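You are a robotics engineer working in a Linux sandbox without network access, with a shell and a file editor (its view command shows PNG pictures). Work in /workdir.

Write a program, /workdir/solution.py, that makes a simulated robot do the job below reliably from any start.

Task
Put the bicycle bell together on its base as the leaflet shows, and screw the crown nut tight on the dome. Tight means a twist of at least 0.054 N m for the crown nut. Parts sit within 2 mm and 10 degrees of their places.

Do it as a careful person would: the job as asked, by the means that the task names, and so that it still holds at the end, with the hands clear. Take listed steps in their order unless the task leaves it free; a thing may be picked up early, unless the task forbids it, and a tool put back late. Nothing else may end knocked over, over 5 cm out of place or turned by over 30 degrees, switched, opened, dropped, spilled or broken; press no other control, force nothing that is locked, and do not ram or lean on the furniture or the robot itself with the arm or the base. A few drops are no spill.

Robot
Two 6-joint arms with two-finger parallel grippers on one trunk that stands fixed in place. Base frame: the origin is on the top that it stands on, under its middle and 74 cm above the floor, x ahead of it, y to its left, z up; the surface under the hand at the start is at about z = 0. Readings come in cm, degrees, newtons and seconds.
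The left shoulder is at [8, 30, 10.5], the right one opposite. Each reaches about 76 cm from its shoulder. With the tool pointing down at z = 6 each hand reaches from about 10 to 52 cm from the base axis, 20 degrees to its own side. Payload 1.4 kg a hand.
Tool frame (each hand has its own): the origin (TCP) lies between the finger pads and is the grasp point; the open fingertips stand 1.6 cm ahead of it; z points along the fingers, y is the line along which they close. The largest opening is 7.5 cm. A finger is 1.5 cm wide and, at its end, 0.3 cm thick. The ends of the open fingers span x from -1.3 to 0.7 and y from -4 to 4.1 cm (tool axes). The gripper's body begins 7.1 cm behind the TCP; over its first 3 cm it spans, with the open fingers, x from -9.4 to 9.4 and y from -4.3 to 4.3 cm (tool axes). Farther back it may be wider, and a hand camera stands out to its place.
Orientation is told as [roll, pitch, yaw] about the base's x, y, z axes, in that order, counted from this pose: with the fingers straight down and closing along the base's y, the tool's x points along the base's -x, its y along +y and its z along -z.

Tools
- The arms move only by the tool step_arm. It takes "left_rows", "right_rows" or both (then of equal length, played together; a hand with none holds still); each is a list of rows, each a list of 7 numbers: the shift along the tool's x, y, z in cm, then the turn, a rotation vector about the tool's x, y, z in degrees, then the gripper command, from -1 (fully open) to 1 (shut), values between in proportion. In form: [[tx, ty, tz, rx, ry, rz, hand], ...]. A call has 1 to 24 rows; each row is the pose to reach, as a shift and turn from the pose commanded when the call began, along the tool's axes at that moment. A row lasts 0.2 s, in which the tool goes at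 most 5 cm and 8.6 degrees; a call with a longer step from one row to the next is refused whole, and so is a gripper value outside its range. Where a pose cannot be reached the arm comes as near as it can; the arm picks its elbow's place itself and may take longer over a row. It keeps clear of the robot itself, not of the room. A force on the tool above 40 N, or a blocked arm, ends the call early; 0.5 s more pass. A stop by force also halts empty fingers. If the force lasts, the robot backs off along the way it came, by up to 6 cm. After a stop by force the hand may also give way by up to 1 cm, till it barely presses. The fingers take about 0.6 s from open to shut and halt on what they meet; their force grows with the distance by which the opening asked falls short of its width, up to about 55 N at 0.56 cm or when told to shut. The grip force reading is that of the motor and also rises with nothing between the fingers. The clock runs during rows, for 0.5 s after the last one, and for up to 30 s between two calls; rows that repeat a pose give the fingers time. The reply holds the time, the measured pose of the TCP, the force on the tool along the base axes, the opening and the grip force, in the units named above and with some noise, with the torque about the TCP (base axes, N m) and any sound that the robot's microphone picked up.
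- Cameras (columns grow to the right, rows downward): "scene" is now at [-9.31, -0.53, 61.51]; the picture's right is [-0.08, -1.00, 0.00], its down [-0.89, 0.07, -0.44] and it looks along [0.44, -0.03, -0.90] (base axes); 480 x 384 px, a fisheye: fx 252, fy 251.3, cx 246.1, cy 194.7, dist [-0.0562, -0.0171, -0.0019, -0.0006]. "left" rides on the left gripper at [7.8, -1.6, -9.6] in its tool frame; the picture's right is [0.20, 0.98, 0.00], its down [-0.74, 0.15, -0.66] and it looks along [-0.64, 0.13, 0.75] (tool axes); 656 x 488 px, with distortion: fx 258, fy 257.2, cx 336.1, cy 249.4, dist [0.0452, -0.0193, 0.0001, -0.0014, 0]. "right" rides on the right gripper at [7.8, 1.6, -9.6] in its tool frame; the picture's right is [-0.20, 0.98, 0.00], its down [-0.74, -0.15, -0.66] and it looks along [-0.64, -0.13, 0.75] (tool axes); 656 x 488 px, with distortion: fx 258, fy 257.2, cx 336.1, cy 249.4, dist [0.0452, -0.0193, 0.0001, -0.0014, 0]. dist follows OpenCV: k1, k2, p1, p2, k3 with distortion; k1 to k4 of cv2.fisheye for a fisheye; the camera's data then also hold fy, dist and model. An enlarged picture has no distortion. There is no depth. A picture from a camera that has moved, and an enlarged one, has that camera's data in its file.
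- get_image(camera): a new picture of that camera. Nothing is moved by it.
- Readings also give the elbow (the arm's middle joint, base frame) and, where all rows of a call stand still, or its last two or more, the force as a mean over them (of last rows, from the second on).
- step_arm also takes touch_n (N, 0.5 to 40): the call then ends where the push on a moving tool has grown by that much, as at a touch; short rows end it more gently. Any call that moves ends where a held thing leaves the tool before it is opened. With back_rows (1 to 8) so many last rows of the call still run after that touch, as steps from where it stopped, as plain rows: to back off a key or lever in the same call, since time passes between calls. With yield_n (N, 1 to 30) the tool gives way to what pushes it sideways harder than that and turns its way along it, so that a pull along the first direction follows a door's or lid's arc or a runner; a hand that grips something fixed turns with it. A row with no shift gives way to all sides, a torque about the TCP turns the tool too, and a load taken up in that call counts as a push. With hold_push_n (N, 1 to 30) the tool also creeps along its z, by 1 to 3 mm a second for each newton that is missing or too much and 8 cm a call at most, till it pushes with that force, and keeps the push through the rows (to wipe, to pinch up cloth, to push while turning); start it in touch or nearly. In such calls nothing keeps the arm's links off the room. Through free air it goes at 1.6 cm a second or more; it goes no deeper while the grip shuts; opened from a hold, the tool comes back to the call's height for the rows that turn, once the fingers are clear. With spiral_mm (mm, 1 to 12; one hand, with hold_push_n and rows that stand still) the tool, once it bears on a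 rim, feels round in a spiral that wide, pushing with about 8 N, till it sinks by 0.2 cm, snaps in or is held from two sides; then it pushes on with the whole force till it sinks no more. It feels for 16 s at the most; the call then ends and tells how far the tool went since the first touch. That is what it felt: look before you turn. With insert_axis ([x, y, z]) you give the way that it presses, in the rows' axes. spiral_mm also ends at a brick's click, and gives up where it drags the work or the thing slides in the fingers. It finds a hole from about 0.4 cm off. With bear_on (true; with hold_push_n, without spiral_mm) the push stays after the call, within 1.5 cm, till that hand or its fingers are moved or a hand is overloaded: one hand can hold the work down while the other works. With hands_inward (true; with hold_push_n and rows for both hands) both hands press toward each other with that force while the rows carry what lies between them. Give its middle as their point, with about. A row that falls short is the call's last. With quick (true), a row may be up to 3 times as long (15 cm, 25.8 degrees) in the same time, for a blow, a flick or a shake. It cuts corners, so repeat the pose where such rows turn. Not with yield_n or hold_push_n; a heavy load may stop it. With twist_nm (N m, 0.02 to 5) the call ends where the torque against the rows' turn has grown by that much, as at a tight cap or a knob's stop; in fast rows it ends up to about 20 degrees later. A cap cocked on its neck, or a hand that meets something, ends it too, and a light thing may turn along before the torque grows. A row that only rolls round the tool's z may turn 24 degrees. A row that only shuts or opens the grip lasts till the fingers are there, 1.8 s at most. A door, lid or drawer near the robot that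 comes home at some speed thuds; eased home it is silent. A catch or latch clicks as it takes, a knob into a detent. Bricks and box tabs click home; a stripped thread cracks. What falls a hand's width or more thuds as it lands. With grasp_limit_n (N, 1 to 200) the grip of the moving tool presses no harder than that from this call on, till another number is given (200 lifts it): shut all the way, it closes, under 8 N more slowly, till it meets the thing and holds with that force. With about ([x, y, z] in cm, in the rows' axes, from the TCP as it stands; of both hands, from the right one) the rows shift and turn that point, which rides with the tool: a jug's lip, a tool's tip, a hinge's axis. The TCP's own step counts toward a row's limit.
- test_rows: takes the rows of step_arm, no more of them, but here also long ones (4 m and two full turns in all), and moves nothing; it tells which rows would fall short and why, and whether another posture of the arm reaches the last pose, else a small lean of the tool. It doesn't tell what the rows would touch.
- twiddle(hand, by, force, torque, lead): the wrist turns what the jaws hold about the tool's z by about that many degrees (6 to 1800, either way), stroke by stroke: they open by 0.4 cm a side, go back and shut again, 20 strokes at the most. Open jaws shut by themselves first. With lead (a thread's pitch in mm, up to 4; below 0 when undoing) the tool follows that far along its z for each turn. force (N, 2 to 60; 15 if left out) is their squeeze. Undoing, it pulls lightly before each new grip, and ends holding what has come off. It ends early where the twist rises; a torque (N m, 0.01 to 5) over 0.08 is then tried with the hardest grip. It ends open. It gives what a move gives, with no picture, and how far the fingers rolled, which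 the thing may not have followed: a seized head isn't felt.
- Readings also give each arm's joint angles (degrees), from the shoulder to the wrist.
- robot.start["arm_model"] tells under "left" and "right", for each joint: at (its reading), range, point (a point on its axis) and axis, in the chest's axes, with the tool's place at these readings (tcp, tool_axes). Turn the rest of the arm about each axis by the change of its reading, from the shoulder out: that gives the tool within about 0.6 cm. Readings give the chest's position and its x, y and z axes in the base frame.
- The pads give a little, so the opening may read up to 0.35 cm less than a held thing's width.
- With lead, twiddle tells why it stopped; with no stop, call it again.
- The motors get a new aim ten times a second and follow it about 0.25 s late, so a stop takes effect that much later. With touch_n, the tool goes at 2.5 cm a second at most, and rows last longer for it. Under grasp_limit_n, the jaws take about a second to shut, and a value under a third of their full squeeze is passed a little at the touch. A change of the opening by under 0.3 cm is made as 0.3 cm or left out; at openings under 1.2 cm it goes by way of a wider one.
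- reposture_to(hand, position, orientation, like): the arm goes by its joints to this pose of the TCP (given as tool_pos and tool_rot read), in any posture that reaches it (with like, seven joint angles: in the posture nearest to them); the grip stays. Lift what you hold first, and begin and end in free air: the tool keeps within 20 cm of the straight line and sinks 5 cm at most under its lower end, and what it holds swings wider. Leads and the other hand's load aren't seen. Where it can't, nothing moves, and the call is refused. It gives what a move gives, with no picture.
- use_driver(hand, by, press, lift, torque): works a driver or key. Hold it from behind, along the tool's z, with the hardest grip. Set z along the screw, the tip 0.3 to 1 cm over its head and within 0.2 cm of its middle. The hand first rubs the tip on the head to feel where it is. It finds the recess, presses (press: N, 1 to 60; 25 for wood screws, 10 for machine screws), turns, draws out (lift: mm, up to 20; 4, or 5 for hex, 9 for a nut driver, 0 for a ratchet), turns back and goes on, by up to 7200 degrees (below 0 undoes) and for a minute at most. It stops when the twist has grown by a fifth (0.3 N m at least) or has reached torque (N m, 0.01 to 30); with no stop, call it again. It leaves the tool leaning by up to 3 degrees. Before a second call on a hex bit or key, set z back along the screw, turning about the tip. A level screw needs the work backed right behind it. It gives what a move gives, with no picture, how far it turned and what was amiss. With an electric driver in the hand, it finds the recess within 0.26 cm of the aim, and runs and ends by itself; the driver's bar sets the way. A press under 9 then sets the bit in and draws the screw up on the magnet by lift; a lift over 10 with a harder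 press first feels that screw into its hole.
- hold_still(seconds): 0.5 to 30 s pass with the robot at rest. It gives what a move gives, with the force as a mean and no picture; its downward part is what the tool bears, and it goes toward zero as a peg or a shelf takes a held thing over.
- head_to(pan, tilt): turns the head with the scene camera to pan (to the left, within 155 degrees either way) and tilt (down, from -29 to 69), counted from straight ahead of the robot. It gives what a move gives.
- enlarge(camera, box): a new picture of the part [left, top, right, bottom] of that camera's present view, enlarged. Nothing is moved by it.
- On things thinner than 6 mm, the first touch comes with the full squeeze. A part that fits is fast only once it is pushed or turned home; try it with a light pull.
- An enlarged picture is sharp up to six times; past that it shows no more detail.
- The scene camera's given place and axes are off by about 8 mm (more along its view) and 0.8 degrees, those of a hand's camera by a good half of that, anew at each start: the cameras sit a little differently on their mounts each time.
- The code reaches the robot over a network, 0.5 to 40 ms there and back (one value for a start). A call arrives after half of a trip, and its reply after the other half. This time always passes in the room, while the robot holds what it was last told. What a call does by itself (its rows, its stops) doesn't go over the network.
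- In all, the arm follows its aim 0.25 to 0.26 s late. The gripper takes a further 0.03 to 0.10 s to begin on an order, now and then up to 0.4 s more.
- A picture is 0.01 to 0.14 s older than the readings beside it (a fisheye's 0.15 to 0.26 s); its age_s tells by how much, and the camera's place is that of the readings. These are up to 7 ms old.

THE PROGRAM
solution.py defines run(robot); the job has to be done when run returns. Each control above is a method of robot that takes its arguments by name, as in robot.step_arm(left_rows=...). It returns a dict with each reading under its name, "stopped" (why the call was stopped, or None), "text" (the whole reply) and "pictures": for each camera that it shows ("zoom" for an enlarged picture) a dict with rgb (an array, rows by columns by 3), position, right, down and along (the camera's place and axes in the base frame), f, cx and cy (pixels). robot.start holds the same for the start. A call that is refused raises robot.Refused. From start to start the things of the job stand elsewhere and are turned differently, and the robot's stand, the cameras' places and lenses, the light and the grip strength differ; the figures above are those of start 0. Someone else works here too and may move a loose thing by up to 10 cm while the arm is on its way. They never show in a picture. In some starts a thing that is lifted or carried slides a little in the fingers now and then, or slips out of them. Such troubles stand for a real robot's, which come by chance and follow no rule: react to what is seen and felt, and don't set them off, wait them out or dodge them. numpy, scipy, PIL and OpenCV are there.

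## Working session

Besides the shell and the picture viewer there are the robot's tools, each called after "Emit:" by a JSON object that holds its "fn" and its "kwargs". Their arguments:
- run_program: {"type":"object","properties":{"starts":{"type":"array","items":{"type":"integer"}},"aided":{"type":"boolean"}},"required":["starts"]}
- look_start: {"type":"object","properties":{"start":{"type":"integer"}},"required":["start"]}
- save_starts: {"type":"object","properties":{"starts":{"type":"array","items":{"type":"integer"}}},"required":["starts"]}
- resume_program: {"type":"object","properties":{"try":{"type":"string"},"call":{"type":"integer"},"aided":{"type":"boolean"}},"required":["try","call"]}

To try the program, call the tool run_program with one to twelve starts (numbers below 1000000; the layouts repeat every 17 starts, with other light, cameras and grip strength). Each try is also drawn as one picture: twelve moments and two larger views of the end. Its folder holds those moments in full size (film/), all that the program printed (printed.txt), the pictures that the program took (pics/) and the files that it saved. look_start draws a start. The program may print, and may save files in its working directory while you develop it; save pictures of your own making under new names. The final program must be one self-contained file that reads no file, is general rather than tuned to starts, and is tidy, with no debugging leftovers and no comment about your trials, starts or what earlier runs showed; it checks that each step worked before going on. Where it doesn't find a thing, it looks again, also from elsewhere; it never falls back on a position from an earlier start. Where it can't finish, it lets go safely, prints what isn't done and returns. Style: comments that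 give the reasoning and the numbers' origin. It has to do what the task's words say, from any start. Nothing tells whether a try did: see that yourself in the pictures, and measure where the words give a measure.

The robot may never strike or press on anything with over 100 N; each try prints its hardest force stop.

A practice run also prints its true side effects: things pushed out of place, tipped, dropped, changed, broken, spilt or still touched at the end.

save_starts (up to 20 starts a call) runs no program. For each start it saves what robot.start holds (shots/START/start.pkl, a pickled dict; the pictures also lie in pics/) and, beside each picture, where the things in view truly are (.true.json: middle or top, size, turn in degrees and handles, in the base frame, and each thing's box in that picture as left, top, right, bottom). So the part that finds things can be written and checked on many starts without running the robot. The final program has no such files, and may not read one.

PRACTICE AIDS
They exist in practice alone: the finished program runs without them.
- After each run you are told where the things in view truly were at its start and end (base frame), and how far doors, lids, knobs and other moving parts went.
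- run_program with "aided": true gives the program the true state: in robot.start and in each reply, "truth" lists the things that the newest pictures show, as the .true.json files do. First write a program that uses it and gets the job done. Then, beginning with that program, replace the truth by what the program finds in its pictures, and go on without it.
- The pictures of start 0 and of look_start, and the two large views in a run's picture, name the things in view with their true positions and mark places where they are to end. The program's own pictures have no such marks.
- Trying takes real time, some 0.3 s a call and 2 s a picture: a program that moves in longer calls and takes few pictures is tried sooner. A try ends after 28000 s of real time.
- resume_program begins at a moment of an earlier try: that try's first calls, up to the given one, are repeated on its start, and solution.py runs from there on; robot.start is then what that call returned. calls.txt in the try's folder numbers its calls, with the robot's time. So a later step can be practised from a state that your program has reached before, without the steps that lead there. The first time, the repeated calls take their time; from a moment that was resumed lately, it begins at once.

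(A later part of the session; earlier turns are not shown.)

```bash
cd /workdir && sed -n 90,132p runs/035_start282/log.txt | cut -c1-170; echo; sed -n 91,122p runs/035_start299/log.txt | cut -c1-170; for r in runs/034_start265 runs/033_* runs/032_*; do echo $r $(grep "PLAN lever spring" $r/log.txt | cut -c18-50 | tr '\n' '|'); done
```

```text
#56 t152 c56 orient right sup 0.80 n 214 [-0.01 -0.15 -0.09 -0.24 -0.32  0.05]
#57 t152 c66 inspect lever spring 0.79 t22 sup 0.74 n 353 [ -0.19   0.27  -0.46  25.63  13.14 143.71]
PLAN lever spring right m-0.16 sl28 pl1.40 as0.00 [ 38.73 -17.71   0.52] t22 [  4.   1. 120.] TURN [0.87 0.   0.18]
#58 t169 c68 orient right sup 0.87 n 104 [-0.05 -0.   -0.04  0.11 -0.09  0.18]
#59 t169 c68 part lever spring sup 0.69 n 366 [ 0.03  0.04 -0.07 -0.77 -1.68  2.99]
   slide [ 0.01 -0.02  0.04]
#60 t171 c68 orient right sup 0.87 n 93 [ 0.03 -0.01 -0.02  0.21 -0.16 -0.06]
#61 t171 c69 part lever spring sup 0.71 n 370 [-0.04  0.07  0.18 -0.04 -2.41  1.27]
   slide [-0.03  0.07 -0.14]
   miss [ 0.15  0.04 -0.88] False 0.15
#62 t176 c69 orient right sup 0.91 n 85 [-0.04 -0.04 -0.1   0.05  0.16 -0.09]
#63 t176 c69 part lever spring sup 0.71 n 370 [ 0.    0.01  0.01  0.48 -1.53  0.84]
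   slide [-0.02  0.03 -0.07]
   miss [-0.02 -0.09  0.03] False 0.15
   touch [ 0.01  0.01 -0.2 ] [-0.04 -0.03  0.19] [0.4 2.  5.2]
grasped 0.57 0.58 [ 0.26  0.08  0.06  0.25 -0.63  0.44]
lay down lever spring [26.57 16.31  1.9 ] 0.0
#64 t212 c78 check base  sup 0.71 n 256 [ 0.01 -0.04 -0.   -0.   -0.   -0.06]
still double gear 1.24
still keeper link 1.16
still rotor arm 1.12
still first striker ring 0.97
still second striker ring 0.87
still bell dome 0.52
still crown nut 1.0
still lever spring 1.08
#65 t218 c79 orient left sup 0.93 n 159 [-0.11  0.   -0.15 -0.04 -0.   -0.18]
#66 t218 c85 inspect lever spring 0.88 t0 sup 0.76 n 368 [  0.06   0.14  -0.48  -0.01   0.01 161.6 ]
PLAN lever spring left m2.27 sl0 pl1.40 as0.00 [28.18 16.14  0.03] t0 [ -0.  -0. -18.] [0. 0. 9.] [0.9  0.   0.18]
#67 t229 c85 orient left sup 0.65 n 222 [ 0.38 -0.34 -0.34  0.74 -0.04 -0.46]
#68 t229 c85 part lever spring sup 0.80 n 346 [-0.1   0.33  0.02  0.    0.02 -0.17]
   slide [ 0.02 -0.   -0.04]
#69 t230 c86 orient left sup 0.66 n 194 [ 0.5  -0.39 -0.33  0.75  0.26 -0.58]
#70 t230 c86 part lever spring sup 0.76 n 339 [-0.02  0.02 -0.03 -0.    0.03  0.06]
   slide [ 0.  0. -0.]
   miss [ 0.03  0.06 -1.11] False 0.0
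#71 t231 c86 orient left sup 0.64 n 173 [ 0.53 -0.48 -0.32  0.72  0.24 -0.79]
#72 t231 c86 part lever spring sup 0.75 n 335 [-0.05 -0.04  0.03  0.    0.02 -0.07]
   slide [ 0.02 -0.   -0.03]
   miss [-0.03 -0.02  0.  ] False 0.0
grasped 0.55 0.58 [-0.02 -0.12  0.01  0.15 -0.1  -0.01]
stand by right 4.178501609480126 34.285992987135685
#73 t245 c86 base left sup 0.84 n 208 [-0.03  0.09 -0.06  0.27  0.   -0.05]

#57 t154 c57 orient right sup 0.83 n 214 [-0.04 -0.16 -0.01 -0.18 -0.27 -0.15]
#58 t154 c68 inspect lever spring 0.94 t24 sup 0.81 n 357 [ -0.19   0.03  -0.14  30.27   9.9  146.54]
PLAN lever spring right m0.22 sl28 pl1.40 as0.00 [ 38.25 -17.08   0.51] t24 [  2.   1. 124.] TURN [0.86 0.   0.18]
#59 t174 c70 orient right sup 0.86 n 113 [-0.05  0.02  0.05  0.15 -0.5   0.11]
#60 t174 c70 part lever spring sup 0.76 n 367 [ 0.05  0.14  0.15  0.44 -0.42  0.64]
   slide [-0.03  0.08 -0.18]
#61 t175 c70 orient right sup 0.82 n 97 [ 0.02 -0.    0.07  0.4  -0.32  0.  ]
#62 t175 c71 part lever spring sup 0.76 n 370 [-0.01  0.   -0.01 -0.54  0.09 -0.05]
   slide [-0.03  0.07 -0.14]
   miss [ 0.04  0.01 -1.13] False 0.15
#63 t180 c71 orient right sup 0.79 n 88 [ 0.01 -0.02  0.04  0.32 -0.17 -0.11]
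#64 t180 c71 part lever spring sup 0.75 n 370 [-0.    0.02  0.05  0.38 -0.71  0.43]
   slide [-0.03  0.08 -0.14]
   miss [-0.02 -0.02  0.04] False 0.15
   touch [-0.06  0.01 -0.24] [-0.03  0.03  0.15] [0.2 0.2 5. ]
grasped 0.0 0.58 [ 0.3   0.06  0.07  0.28 -0.83  0.53]
TROUBLE lever spring the fingers missed the lever spring
#65 t193 c71 check base  sup 0.77 n 261 [-0.   -0.02 -0.    0.   -0.   -0.04]
still double gear 1.36
still keeper link 1.16
still rotor arm 1.1
still first striker ring 1.39
still second striker ring 1.42
still bell dome 0.45
still crown nut 1.04
still lever spring -0.02
#66 t193 c77 scan lever spring 0.95 sup 0.79 n 118 [  8.88 -13.08  -5.66 140.21   9.05   1.79]
#67 t208 c78 orient left sup 0.97 n 298 [ 0.12 -0.03  0.32 -0.2  -0.21 -0.12]
#68 t208 c82 inspect lever spring 0.95 t131 sup 0.86 n 362 [  0.11   0.13   0.54 130.69   7.97   2.56]
PLAN lever spring right m-6.12 sl0 pl1.17 as0.00 [ 36.57 -19.75   1.41] t131 [  1. -36.  96.] TURN [-0.   -0.18  0.12]
#69 t227 c82 orient right sup 0.83 n 227 [-0.02  0.13 -0.06  0.08 -0.06  0.12]
#70 t227 c83 part lever spring sup 0.75 n 354 [-0.03  0.04 -0.06  1.87  2.23 -3.12]
runs/034_start265 right m-0.19 sl0.25 pl0.53 as-0.| right m-1.76 sl0.25 pl0.43 as0.1| right m-0.05 sl0.04 pl0.78 as0.0| right m2.44 sl0.0 pl1.40 as0.00 |
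runs/033_start239 right m2.58 sl0.0 pl1.40 as0.00 |
runs/033_start240 left m2.21 sl0.0 pl1.05 as0.00 [|
runs/033_start241 left m2.55 sl0.0 pl1.40 as0.00 [|
runs/033_start242
runs/033_start243 right m1.95 sl0.0 pl0.70 as0.00 |
runs/033_start244 right m2.60 sl0.0 pl1.40 as0.00 | right m2.54 sl0.0 pl1.40 as0.00 |
runs/033_start247 left m0.46 sl0.0 pl0.55 as-0.07 |
runs/033_start248 right m-0.23 sl0.0 pl0.70 as0.00| left m2.29 sl0.0 pl1.40 as0.00 [|
runs/033_start249 right m1.90 sl0.0 pl1.40 as0.00 |
runs/033_start251 left m2.32 sl0.0 pl1.40 as0.00 [|
runs/033_start253 left m2.65 sl0.0 pl1.40 as0.00 [|
runs/033_start254 left m2.66 sl0.0 pl1.40 as0.00 [|
runs/032_start221 right m2.28 sl0.0 pl1.40 as0.00 |
runs/032_start224 right m2.55 sl0.0 pl1.40 as0.00 | left m2.53 sl0.0 pl1.40 as0.00 [|
runs/032_start226 right m1.90 sl0.0 pl0.70 as0.00 |
runs/032_start228 left m2.57 sl0.0 pl1.40 as0.00 [|
runs/032_start229 right m2.65 sl0.0 pl1.28 as0.00 |
runs/032_start230 left m-0.48 sl0.0 pl0.70 as0.00 | left m2.05 sl0.0 pl1.05 as0.00 [|
runs/032_start231 right m-1.64 sl0.25 pl0.43 as-0.| left m2.24 sl0.0 pl1.40 as0.00 [|
runs/032_start232 right m1.89 sl0.0 pl1.40 as0.00 |
runs/032_start233 right m1.41 sl0.0 pl0.70 as0.00 | left m2.30 sl0.0 pl1.40 as0.00 [|
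runs/032_start234 left m2.31 sl0.0 pl1.40 as0.00 [|
runs/032_start235 right m1.70 sl0.0 pl1.40 as0.00 | left m2.61 sl0.0 pl1.40 as0.00 [|
runs/032_start237 left m2.66 sl0.0 pl1.40 as0.00 [|
```

```bash
cd /workdir && cat src/60_job.py
```

```text
# ----------------------------------------------------------------------------------------------
# The job.
# ----------------------------------------------------------------------------------------------

class Job(Workplace):
    def __init__(self, robot):
        super().__init__(robot)
        self.hold = None  # the part that is in a hand
        self.tried = {part: [] for part in self.parts}  # the ways in which each part has been gone for
        self.stirred = False  # whether a loose part has been in the cup since the fitted ones were last seen
        self.twist_felt = None  # on the nut, once it is tight
        # An odd picture or pose may also leave the numerics nothing to work on; that, too, spoils only the one attempt.
        self.mishaps = (Trouble, robot.Refused, ValueError, IndexError, cv2.error)

    def seat_of(self, part):
        """Where the part belongs, given how those before it lie."""
        lever, spring, gear, link, rotor, ring, other_ring, dome, nut = self.parts
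        if part is spring:
            hook = apply(inv(self.bell) @ self.places[lever], np.r_[LEVER_HOOK, 0])[:2]
            return self.bell @ level(*(hook + SPRING_PIN) / 2, 0.255, bearing(SPRING_PIN - hook))
        if part in (ring, other_ring):
            yaw = 90 + wrap(yaw_of(inv(self.bell) @ self.places[rotor]) - 90, 180)
            return self.bell @ level(0, 0, ROTOR_DECK, yaw) @ level(RING_PIN if part is ring else -RING_PIN, 0, 0)
        return self.bell @ {lever: level(*LEVER_PIN, 0), gear: level(*GEAR_PIN, 0),
                            link: level(*(LEVER_PIN + GEAR_PIN) / 2, 0.6, bearing(GEAR_PIN - LEVER_PIN)),
                            rotor: level(0, 0, 0, 90), dome: level(0, 0, DOME_SEAT), nut: level(0, 0, NUT_SEAT)}[part]

    def misses(self, part, T):
        """From each of the part's holes to where it belongs."""
        return apply(part.like(self.seat_of(part), T), part.holes) - apply(T, part.holes)

    def seated(self, part, T):
        """The task allows 2 mm and 10 degrees; a little is kept in hand for the errors of measuring."""
        seat = part.like(self.seat_of(part), T)
        return norm(apply(T, part.dots) - apply(seat, part.dots), axis=1).max() < 0.17 and norm(offset(seat, T)[3:]) < 7

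    def engaged(self, part, T):
        """Whether the pins are in the part's holes."""
        miss = self.misses(part, T)
        return norm(miss[:, :2], axis=1).max() < 0.15 and -miss[:, 2].min() < part.rise - 0.07 and tilt_of(T) < 12 + part.roll

    # ---- taking and leaving

    def examine(self, arm, part, T, radius):
        """The part's pose, within `radius` of T, as the hand that is about to take it sees it."""
        middle = apply(T, part.middle)
        if self.in_cup(middle):
            fit = self.watch(arm, part, T, min(radius, 0.3))
        else:
            self.orient(arm)
            picture, screens = arm.look(middle, 0.6 * part.size + radius), self.screens(middle, part)

            def fitted(turns, give):
                guesses = [swung(T, middle, turn) for turn in turns]
                return search([picture], part.solid, guesses, flat(radius), (radius, radius, 0.3, give, give, 3), screens)[0]

            leans = norm(lean_of(part, T)) > 3
            fit = fitted(np.outer((0, -4, 4) if radius > 1 else (0,), UP), 2.0 if leans else 0.1)
            if leans or fit.support < 0.7:
                other = fitted(at_height(np.r_[circle(6, n=6), circle(12, n=6)], 0), 5.0)
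                fit = other if other.support > fit.support + 0.03 else fit
            note("part", part.name, fit, T, [picture], part.solid, screens)
            # What the part rests on tells its distance to about 1 mm; its size in a clear picture tells it better.
            slide = (self.room.grounded(part, fit.T, picture.camera[:3, 3]) - fit.T)[:3, 3]
            note("   slide", slide)
            fit.T = shifted(fit.T, slide * np.interp(fit.support, (0.6, 0.75), (0.5, 0.2)) * (norm(slide) < 0.5))
        if fit.support < 0.5:
            raise Trouble(f"the {part.name} isn't where it was seen")
        return part.like(fit.T, T)

    def reach_for(self, hold, height, above=0.0):
        """Brings the open fingers around the part, from that height, looking after each step.

        With `above`, the fingertips are lined up so far over their place, and then feel for the floor.
        """
        arm, part = hold.arm, hold.part
        for step in range(7):
            goal, tolerance = shifted(hold.tool, (height + above) * UP), 0.04 + 0.1 * height
            arm.settle(goal, TIP * UP, tolerance)
            blocked = arm.pressing and (apply(arm.tool, TIP * UP) - apply(goal, TIP * UP))[2] > tolerance
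            arm.ease()
            hold.found_at(self.examine(arm, part, hold.start, 0.6))
            self.set_place(part, hold.start)
            miss = apply(hold.tool, TIP * UP) + above * UP - apply(arm.tool, TIP * UP)
            note("   miss", miss, blocked, above)
            if blocked and miss[2] < -0.25:
                break
            if height == 0 and norm(miss * (1, 1, not (blocked or above))) < 0.09 + 0.02 * step:
                if above:
                    arm.nudge((min(miss[2], 0) - 0.55) * UP, pace=0.3)
                    note("   touch", apply(arm.tool, TIP * UP) - apply(hold.tool, TIP * UP), arm.reading[:3, 3] - arm.aim[:3, 3], arm.force)
                    arm.ease()
                return
            if norm(miss[:2]) < 0.2:
                height = 0.0
        raise Trouble(f"the fingers don't get around the {part.name}")

    def way_in(self, picks):
        """The best hold with which the part goes straight from where it lies to its seat, or None."""
        part = picks.part
        # The nut has to be held along its axis, to be turned by the wrist.
        usable = part.grips[:, 2, 2] < -0.999 if part is self.parts[-1] else True
        return picks.for_goal(shifted(self.seat_of(part), part.drop * UP), part.rise - part.drop + 0.3, usable)

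    def choose(self, part, T):
        """The best hold for the part.

        Only where there is no other may the fingers come close to things, take the part askew, or brush things.
        """
        for play, slack, skew in ((TAKE_PLAY, 0, 0), (0.4, 0, 0), (0.16, 0.04, 0), (MOST_PLAY, 0, 28), (MOST_PLAY, 0, -28),
                                  (0.16, 0.25, 0)):
            picks = Picks(self.room, self.arms, part, T, play, slack, skew)
            for way in self.tried[part]:
                picks.shun(*way)
            hold = self.way_in(picks) or picks.for_turning()
            if hold:
                note("PLAN", part.name, hold, slack + skew)
                return hold
        raise Stuck(f"no hand can take the {part.name} as it lies")

    def approach(self, part, T):
        """Brings a hand to 3 cm above its hold on the part, and gives that hold."""
        middle = apply(T, part.middle)
        here = [norm(tool[:3, 3] - middle) < 1.5 + part.size / 2 and not shunned for _, tool, shunned in self.tried[part]]
        if sum(here) >= 4 and not self.in_cup(middle):
            raise Stuck(f"four tries haven't got the {part.name} away from where it lies")
        for _ in range(4):
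            hold = self.choose(part, T)
            arm = hold.arm
            try:
                self.park(self.other(arm))
                arm.open_to(hold.width + hold.play)
                self.travel(arm, within_reach(arm, shifted(hold.tool, 3 * UP)))
                reached = not arm.shortfall([arm.aim_for(hold.tool)])
            except NoWay:
                reached = False
            self.tried[part].append((arm, hold.tool, not reached))
            if reached:
                return hold
        raise Stuck(f"no hand gets to the {part.name}")

    def drag(self, part, T):
        """Draws a part out of a tight spot. The fingertips, pressed on it with some 6 N, grip better than the table does."""
        for arm, tool, shift in islice(drags(self.room, self.arms, part, T), 3):
            try:
                self.park(self.other(arm))
                arm.grasp(CARRY_FORCE)
                self.travel(arm, within_reach(arm, shifted(tool, 2 * UP)))
            except NoWay:
                continue
            note("DRAG", part.name, arm.side, tool[:3, 3], shift)
            for height in (1.2, 0.4):
                self.orient(arm)
                arm.settle(shifted(tool, height * UP), TIP * UP, 0.05)
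            arm.nudge(-0.9 * UP, pace=0.3)
            arm.nudge(shift, pace=0.4)
            self.set_place(part, shifted(T, shift))
            self.withdraw(arm)
            arm.open_to(RELEASE_PLAY)
            return
        raise Trouble(f"the {part.name} can't be drawn clear")

    def take(self, hold):
        arm, part = hold.arm, hold.part
        if self.in_cup(hold.start[:3, 3]):
            self.stand_by(self.other(arm), apply(hold.start, part.dots[::9]), hold.tool, part)
        to_floor = self.room.headroom(hold.tool[None], hold.width + hold.play)[0] < 0.1
        hold.found_at(self.examine(arm, part, hold.start, 1.5))
        self.reach_for(hold, 1.0, 0.15 * to_floor)
        planned, hold.held = hold.held, inv(arm.tool) @ hold.start
        # The fingers bring the part to their middle as they shut.
        hold.held[1, 3] += (apply(planned, part.middle) - apply(hold.held, part.middle))[1] + hold.aside
        hold.held = hold.skew @ hold.held
        arm.grasp(CARRY_FORCE)
        note("grasped", arm.width, hold.width, offset(planned, inv(arm.tool) @ hold.start))
        if not hold.firm:
            raise Trouble(f"the fingers missed the {part.name}")
        self.hold = hold

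    def withdraw(self, arm):
        """Lifts the hand straight up: by 1.5 cm, and near the base until what it holds is above the post."""
        low = apply(arm.tool, TIP * UP)
        if self.hold and self.hold.arm is arm:
            low[2] = min(low[2], apply(self.hold.place, self.hold.part.dots)[:, 2].min())
        rise = max(1.5, self.bell[2, 3] + POST_TOP + 0.6 - low[2] if self.in_cup(low) else 0.0)
        arm.play(arm.path([within_reach(arm, shifted(arm.tool, h * UP)) for h in np.linspace(0, rise, 4)[1:]], pace=0.8))

    def let_go(self):
        hold, self.hold = self.hold, None
        self.set_place(hold.part, hold.place)
        hold.arm.open_to(hold.width + RELEASE_PLAY)
        self.withdraw(hold.arm)

    def lay_down(self):
        """Lays the held part on a free spot, if possible so that it can go in from there; else back where it was."""
        hold = self.hold
        arm, part = hold.arm, hold.part
        self.park(self.other(arm))
        tools = put_downs(self.room, hold)

        def handy(tool):
            T = tool @ hold.held
            return tilt_of(T) < 26 and self.way_in(Picks(self.room, self.arms, part, swung(T, T[:3, 3], lean_of(part, T))))

        for tool in (*islice(filter(handy, tools[:12]), 2), *tools[:12:3], shifted(hold.tool, 0.1 * UP)):
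            try:
                self.travel(arm, within_reach(arm, shifted(tool, 1.5 * UP)), hold)
            except NoWay:
                continue
            note("lay down", part.name, tool[:3, 3], tilt_of(tool @ hold.held))
            arm.settle(tool, TIP * UP, 0.1, pace=0.5)
            if norm((tool - hold.tool)[:3, 3]) > 2:
                self.tried[part].clear()
            self.let_go()
            return
        raise Trouble(f"there is no place to lay the {part.name} down")

    # ---- putting a part in

    def check_hold(self, first=False):
        """Measures anew how the part sits in the fingers; tells how far its holes are from where they belong."""
        hold = self.hold
        arm, part = hold.arm, hold.part
        if not hold.firm:
            raise Trouble(f"the {part.name} has slipped")
        fit = self.watch(arm, part, hold.place, *((0.4, 3.0) if first else (0.2, 0.0)))
        if first or fit.support < 0.62:
            # It may have slid in the fingers.
            fit = fit.unless(self.watch(arm, part, hold.place, 1.0, 28.0, fit.pictures))
        if first and fit.support < 0.62:
            # Or it has rolled over as the fingers shut.
            fit = fit.unless(self.watch(arm, part, hold.place, 0.6, 120.0, fit.pictures))
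        if fit.support < 0.42:
            raise Trouble(f"the {part.name} isn't in the fingers as it was")
        note("   at", self.misses(part, fit.T).mean(0), tilt_of(fit.T), "in hand", offset(hold.place, fit.T), "lag", arm.reading[:3, 3] - arm.aim[:3, 3], arm.force, arm.width)
        hold.held = inv(arm.tool) @ fit.T
        return self.misses(part, fit.T)

    def best_seat(self):
        """The pose at its seat that suits the part as it is now held, and how far above that it is let go; or None."""
        hold = self.hold
        arm, part = hold.arm, hold.part
        seat = part.like(self.seat_of(part), hold.place)
        yaws = range(-45, 46, 15) if part.round and not self.engaged(part, hold.place) else [0]
        rolls = np.unique(np.linspace(-part.roll, part.roll, 5))
        seats = np.array([seat @ pose(turn=(roll, 0, yaw)) for roll, yaw in product(rolls, yaws)])
        costs = np.array([0.05 * norm(offset(hold.place, T)[3:]) + 0.08 * tilt_of(T) for T in seats])
        # Let go with the pins 0.2 cm into its holes, it still slides home.
        drops = np.arange(part.drop, max(part.rise - 0.2, part.drop + 0.01), 0.12)
        for slack in (0.03, 0.15):
            merits = np.array([rate_tools(self.room, arm, part, shifted(seats, drop * UP) @ inv(hold.held),
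                                          np.full(len(seats), hold.width), RELEASE_PLAY, part.rise - drop + 0.3,
                                          MOST_LEAN + 10, slack) - costs - 1.5 * drop for drop in drops])
            if merits.max() > -np.inf:
                i, k = np.unravel_index(merits.argmax(), merits.shape)
                note("best seat", slack, drops[i], offset(seat, seats[k])[3:], norm(offset(hold.place, seats[k])[3:]))
                return seats[k], drops[i]
        return None

    def line_up(self, seat, miss):
        """Brings the part's holes to just above the pins; it comes down only while it is on course."""
        hold = self.hold
        arm, part = hold.arm, hold.part
        ready = part.rise + 0.12 + 0.006 * tilt_of(seat)
        for step in range(10):
            height, aside = -miss[:, 2].mean(), norm(miss[:, :2], axis=1).max()
            if height < ready + 0.2 and aside < 0.04 + 0.006 * step and angle_between(hold.place[:3, 2], seat[:3, 2]) < 2:
                break
            height = max(ready, height - (1.8 if aside < 0.3 else 0.0))
            tool = shifted(seat, height * UP) @ inv(hold.held)
            arm.settle(tool, apply(hold.held, part.holes.mean(0)), 0.025 + 0.1 * (height - ready))
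            miss = self.check_hold()
        return miss

    def lower(self, seat, miss, height):
        """Lowers the part to that height above its seat, rubbing it round if it sticks. Tells how far off it ends."""
        hold = self.hold
        for radius in (0, 0, 0.1, 0.17):
            turn = rotvec(hold.part.like(seat, hold.place) @ inv(hold.place))
            hold.arm.nudge(miss.mean(0) + height * UP, turn * (norm(turn) > 1.2), apply(hold.place, hold.part.holes.mean(0)), pace=0.3)
            if radius:
                aim = hold.arm.aim
                hold.arm.play([shifted(aim, np.r_[step, 0]) for step in circle(radius, n=9, span=(0, 360))] + [aim] * 2)
            miss = self.check_hold()
            if -miss[:, 2].min() < height + 0.1:
                break
        return miss

    def insert(self):
        """Brings the held part onto its pins, and down them as far as the fingers have room."""
        hold = self.hold
        arm, part = hold.arm, hold.part
        if not self.engaged(part, hold.place):
            self.withdraw(arm)
            over = shifted(hold.goal, (self.bell[2, 3] + POST_TOP + 0.6 - hold.goal[2, 3]) * UP)
            self.travel(arm, within_reach(arm, over @ inv(hold.held)), hold)
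            targets = apply(shifted(hold.goal, part.rise * UP), part.dots[::9])
            self.stand_by(self.other(arm), targets, hold.goal @ inv(hold.held), part)
        miss = self.check_hold(first=True)
        for _ in range(4):
            if self.engaged(part, hold.place):
                break
            seat, drop = self.best_seat() or (None, None)
            if seat is None:
                raise Trouble(f"the {part.name} can't go in as it is held")
            miss = self.lower(seat, self.line_up(seat, miss), max(drop, part.rise - 0.3))
        if not self.engaged(part, hold.place):
            raise Trouble(f"the {part.name} doesn't go on")
        seat, drop = self.best_seat() or (None, None)
        while seat is not None and part is not self.parts[-1]:
            height = max(drop, -miss[:, 2].mean() - 0.6)
            miss = self.lower(seat, miss, min(height, -miss[:, 2].mean()))
            if height == drop or -miss[:, 2].min() > height + 0.1:
                break

    def confirm(self, arm, part):
        """Checks that the part sits as it should, and that those before it still do."""
        seat = part.like(self.seat_of(part), self.places[part])
        fit = self.watch(arm, part, seat, 0.35, 4.0)
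        if fit.support < 0.6:
            fit = fit.unless(self.watch(arm, part, seat, 1.0, 21.0, fit.pictures))
        self.set_place(part, fit.T)
        note("FINAL", part.name, offset(seat, fit.T), fit.support)
        if fit.support < 0.45 or not self.seated(part, fit.T):
            raise Trouble(f"the {part.name} doesn't sit in its place")
        self.fitted.append(part)
        self.stirred = False
        # The dome hides the others.
        if part not in self.parts[-2:]:
            self.recheck(arm, self.fitted[:-1], fit.pictures)

    def recheck(self, arm, parts, pictures):
        """Strikes those of the parts off the list that the pictures no longer show in their places."""
        for part in parts:
            T = self.places[part]
            fit = self.watch(arm, part, T, 0.15, 5.0, pictures)
            if not self.seated(part, fit.T):
                # The height of a half-hidden part is ill told, so a fit off its seat has to be clearly the better one.
                fit = refine(pictures, part.solid, T, (0.03, 0.03, 0.01, 0.3, 0.3, 1), self.screens(T[:3, 3], part),
                             reaches=(5, 3), count=250).unless(fit)
            # Too little may show to tell. Where enough does, a part in its place has 0.65 and more of its edges borne
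            # out; where it is missing, what lies below bears out up to half.
            if fit.count > 150 and fit.support > 0.65:
                self.set_place(part, fit.T)
                note("EARLIER", part.name, offset(part.like(self.seat_of(part), fit.T), fit.T), fit.support)
            if fit.count > 150 and fit.support < 0.58 or not self.seated(part, self.places[part]):
                note("UNSEATED", part.name)
                self.fitted.remove(part)

    def look_over(self):
        """Checks the fitted parts, which a loose one may have knocked or drawn off their pins."""
        arm, fit = self.revisit(self.fitted[-1])
        self.recheck(arm, list(self.fitted), fit.pictures)

    # ---- the nut

    def twist(self, arm):
        """The torque against a turn that tightens, as a mean of five readings."""
        twists = []
        for _ in range(5):
            arm.read(self.robot.hold_still(seconds=0.5))
            twists.append(arm.twist)
        return np.mean(twists)

    def reach_for_nut(self, hold, height):
        """Centres the open fingers on the nut, which stands that far above its seat."""
        arm, nut = hold.arm, hold.part
        hold.held = pose((0.06, 0, TIP + 0.25), FINGERS_DOWN)
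        start = nut.like(shifted(self.seat_of(nut), height * UP), hold.place)
        # All joints take part in a roll. The hand rolls back until they have 3 degrees to spare over the next 50.
        starts = start @ np.array([level(0, 0, 0, yaw) for yaw in range(-50, 91, 5)])
        leeway = np.minimum(arm.leeway(arm.angles_for(shifted(starts @ inv(hold.held), 0.3 * UP))), 3.0)
        hold.start = starts[max(range(10, len(starts)), key=lambda k: leeway[k - 10:k + 1].min())]
        self.reach_for(hold, 0.0)

    def run_down(self, hold):
        """Spins the nut down its thread of 0.7 mm pitch, two turns at a time, until it bears on the dome."""
        arm, nut = hold.arm, hold.part
        height, idle = -self.misses(nut, hold.place)[0, 2], 0
        # Unless it rests on the thread from the first stroke on, it may fall off when the fingers open.
        for _ in range(3):
            if height > nut.drop:
                arm.nudge((nut.drop - 0.08 - height) * UP, pace=0.3)
                height = -self.check_hold()[0, 2]
        lowest = height
        while idle < 3:
            reply = self.robot.twiddle(hand=arm.side, by=720, force=25, torque=0.08, lead=0.7)
            self.hold = None  # From the first stroke on it sits on the post.
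            arm.read(reply)
            # The hand may creep up between the strokes, until the fingers shut above the nut.
            arm.aim, bears = arm.reading, reply["stopped"] and arm.width > 1
            arm.open_to(hold.width + TAKE_PLAY)
            fit = self.watch(arm, nut, shifted(self.seat_of(nut), max(height - 0.1, 0) * UP), 0.3, 4.0)
            height = -self.misses(nut, fit.T)[0, 2]
            note("twiddled", reply["text"][reply["text"].find("fingers rolled"):].replace("\n", "; "), "height", height, arm.angles[5], arm.width)
            if fit.support < 0.5 or not self.engaged(nut, fit.T):
                raise Trouble("the nut doesn't take the thread")
            if height < 0.06 and bears:
                return
            idle, lowest = idle + 1 if height > lowest - 0.03 else 0, min(lowest, height)
            self.reach_for_nut(hold, height)
        if height > 0.1:
            raise Trouble("the nut doesn't go further down")

    def wrench(self, hold, wanted):
        """Takes the nut anew with the full squeeze and turns it on, by 39 degrees at the most, until the wrist feels
        that twist. Gives the twist that it felt last."""
        arm = hold.arm
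        self.reach_for_nut(hold, 0.0)
        # The wrist's own friction is felt with the fingers still open.
        arm.glide(arm.aim @ pose(turn=6 * UP))
        friction = self.twist(arm)
        arm.grasp(FULL_FORCE)
        if not hold.firm:
            raise Trouble("the fingers missed the nut")
        for _ in range(13):
            arm.glide(arm.aim @ pose(turn=3 * UP), pace=1.0)
            twist = self.twist(arm) - friction
            note("twist", wanted, twist, friction, arm.angles[5], arm.width)
            if twist >= wanted:
                break
        arm.open_to(hold.width + TAKE_PLAY)
        return twist

    def tighten(self, hold):
        """Turns the nut on until two grips running feel clearly more than the 0.054 N m that are asked for.

        Its last 150 degrees may go stiffly, at up to 0.08 N m. Then it stops within a degree, and the fingers
        slip over its knurls at 0.1 N m and more. Once the stiff stretch must be past, a weaker grip will do.
        """
        tight = False
        for wanted in (0.1,) * 6 + (0.09, 0.085, 0.08, 0.075, 0.07, 0.07):
            twist = self.wrench(hold, wanted)
            if tight and twist >= wanted:
                return twist
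            tight = twist >= wanted
        raise Trouble("the nut doesn't come tight")

    # ---- all of it

    def fit(self, part):
        """One attempt to bring the part to its seat, or at least to where it can go in from."""
        self.review()
        T = self.locate(part)
        if self.in_cup(T[:3, 3]):
            self.stirred = True
        elif self.stirred and self.fitted and part is not self.parts[-1]:
            self.stirred = False
            self.look_over()
            return
        if self.seated(part, T) and (part is not self.parts[-1] or self.twist_felt):
            self.fitted.append(part)
            return
        try:
            hold = self.approach(part, T)
        except Stuck as trouble:
            self.tried[part].clear()
            if self.engaged(part, T):
                raise
            print(f"As {trouble}, it is drawn aside.")
            self.drag(part, T)
            return
        self.take(hold)
        if hold.goal is None:
            self.withdraw(hold.arm)
            self.lay_down()
            return
        self.insert()
        if part is self.parts[-1]:
            self.run_down(hold)
            self.twist_felt = self.tighten(hold)
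            print(f"The crown nut is tight: the wrist felt {self.twist_felt:.2f} N m.")
            self.withdraw(hold.arm)
        else:
            self.let_go()
        self.confirm(hold.arm, part)

    def recover(self):
        """Frees the hands after a mishap: a part that is still held is laid down, and the hands rise."""
        hold = self.hold
        if hold:
            # If the part has slipped out, the fingers now shut on nothing.
            hold.arm.grasp(CARRY_FORCE)
            hold.width = hold.arm.width + 0.1
            if hold.width < 0.2:
                self.hold, self.falls[hold.part] = None, apply(hold.place, hold.part.middle)
                self.stirred |= self.in_cup(self.falls[hold.part])
                self.forget(hold.part)
            elif self.engaged(hold.part, hold.place):
                self.let_go()
            else:
                self.withdraw(hold.arm)
                self.lay_down()
        for arm in self.arms:
            if arm.opening == 0:
                arm.open_to(arm.width + RELEASE_PLAY)
            if arm.tool[2, 3] < self.bell[2, 3] + POST_TOP + 2.5:
                self.withdraw(arm)

    def persist(self, step):
        """Tries a step up to three times; tells whether it worked."""
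        for _ in range(3):
            try:
                step()
                return True
            except self.mishaps as trouble:
                print(f"A step failed: {trouble}.")
        return False

    def assemble(self):
        patience = dict.fromkeys(self.parts, 10.0)
        while len(self.fitted) < len(self.parts):
            part = next(part for part in self.parts if part not in self.fitted)
            if patience[part] <= 0:
                raise Trouble(f"the {part.name} can't be put in")
            try:
                patience[part] -= 0.5
                self.fit(part)
            except self.mishaps as trouble:
                print(f"At the {part.name}: {trouble}.")
                note("TROUBLE", part.name, trouble)
                # A search of the whole table is made twice at the most.
                patience[part] -= 4.5 if isinstance(trouble, Lost) else 0.5
                if not self.persist(self.recover) and self.hold:
                    raise Trouble(f"the {part.name} can't be laid down") from None

    def finish(self):
        """Leaves the hands empty and clear of the bell, as far as they get."""
        self.persist(self.recover)
        for arm in self.arms:
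            self.persist(partial(self.park, arm))


def run(robot):
    job = Job(robot)
    try:
        if not job.persist(job.survey):
            raise Trouble("the table can't be surveyed")
        job.assemble()
        print("The bell is put together.")
    except job.mishaps as trouble:
        missing = ", ".join(part.name for part in job.parts if part not in job.fitted)
        print(f"Not done, as {trouble}. Not in place: {missing}.")
    finally:
        # Until the leaflet has been found, the hands haven't moved.
        if job.leaflet is not None:
            job.finish()
```

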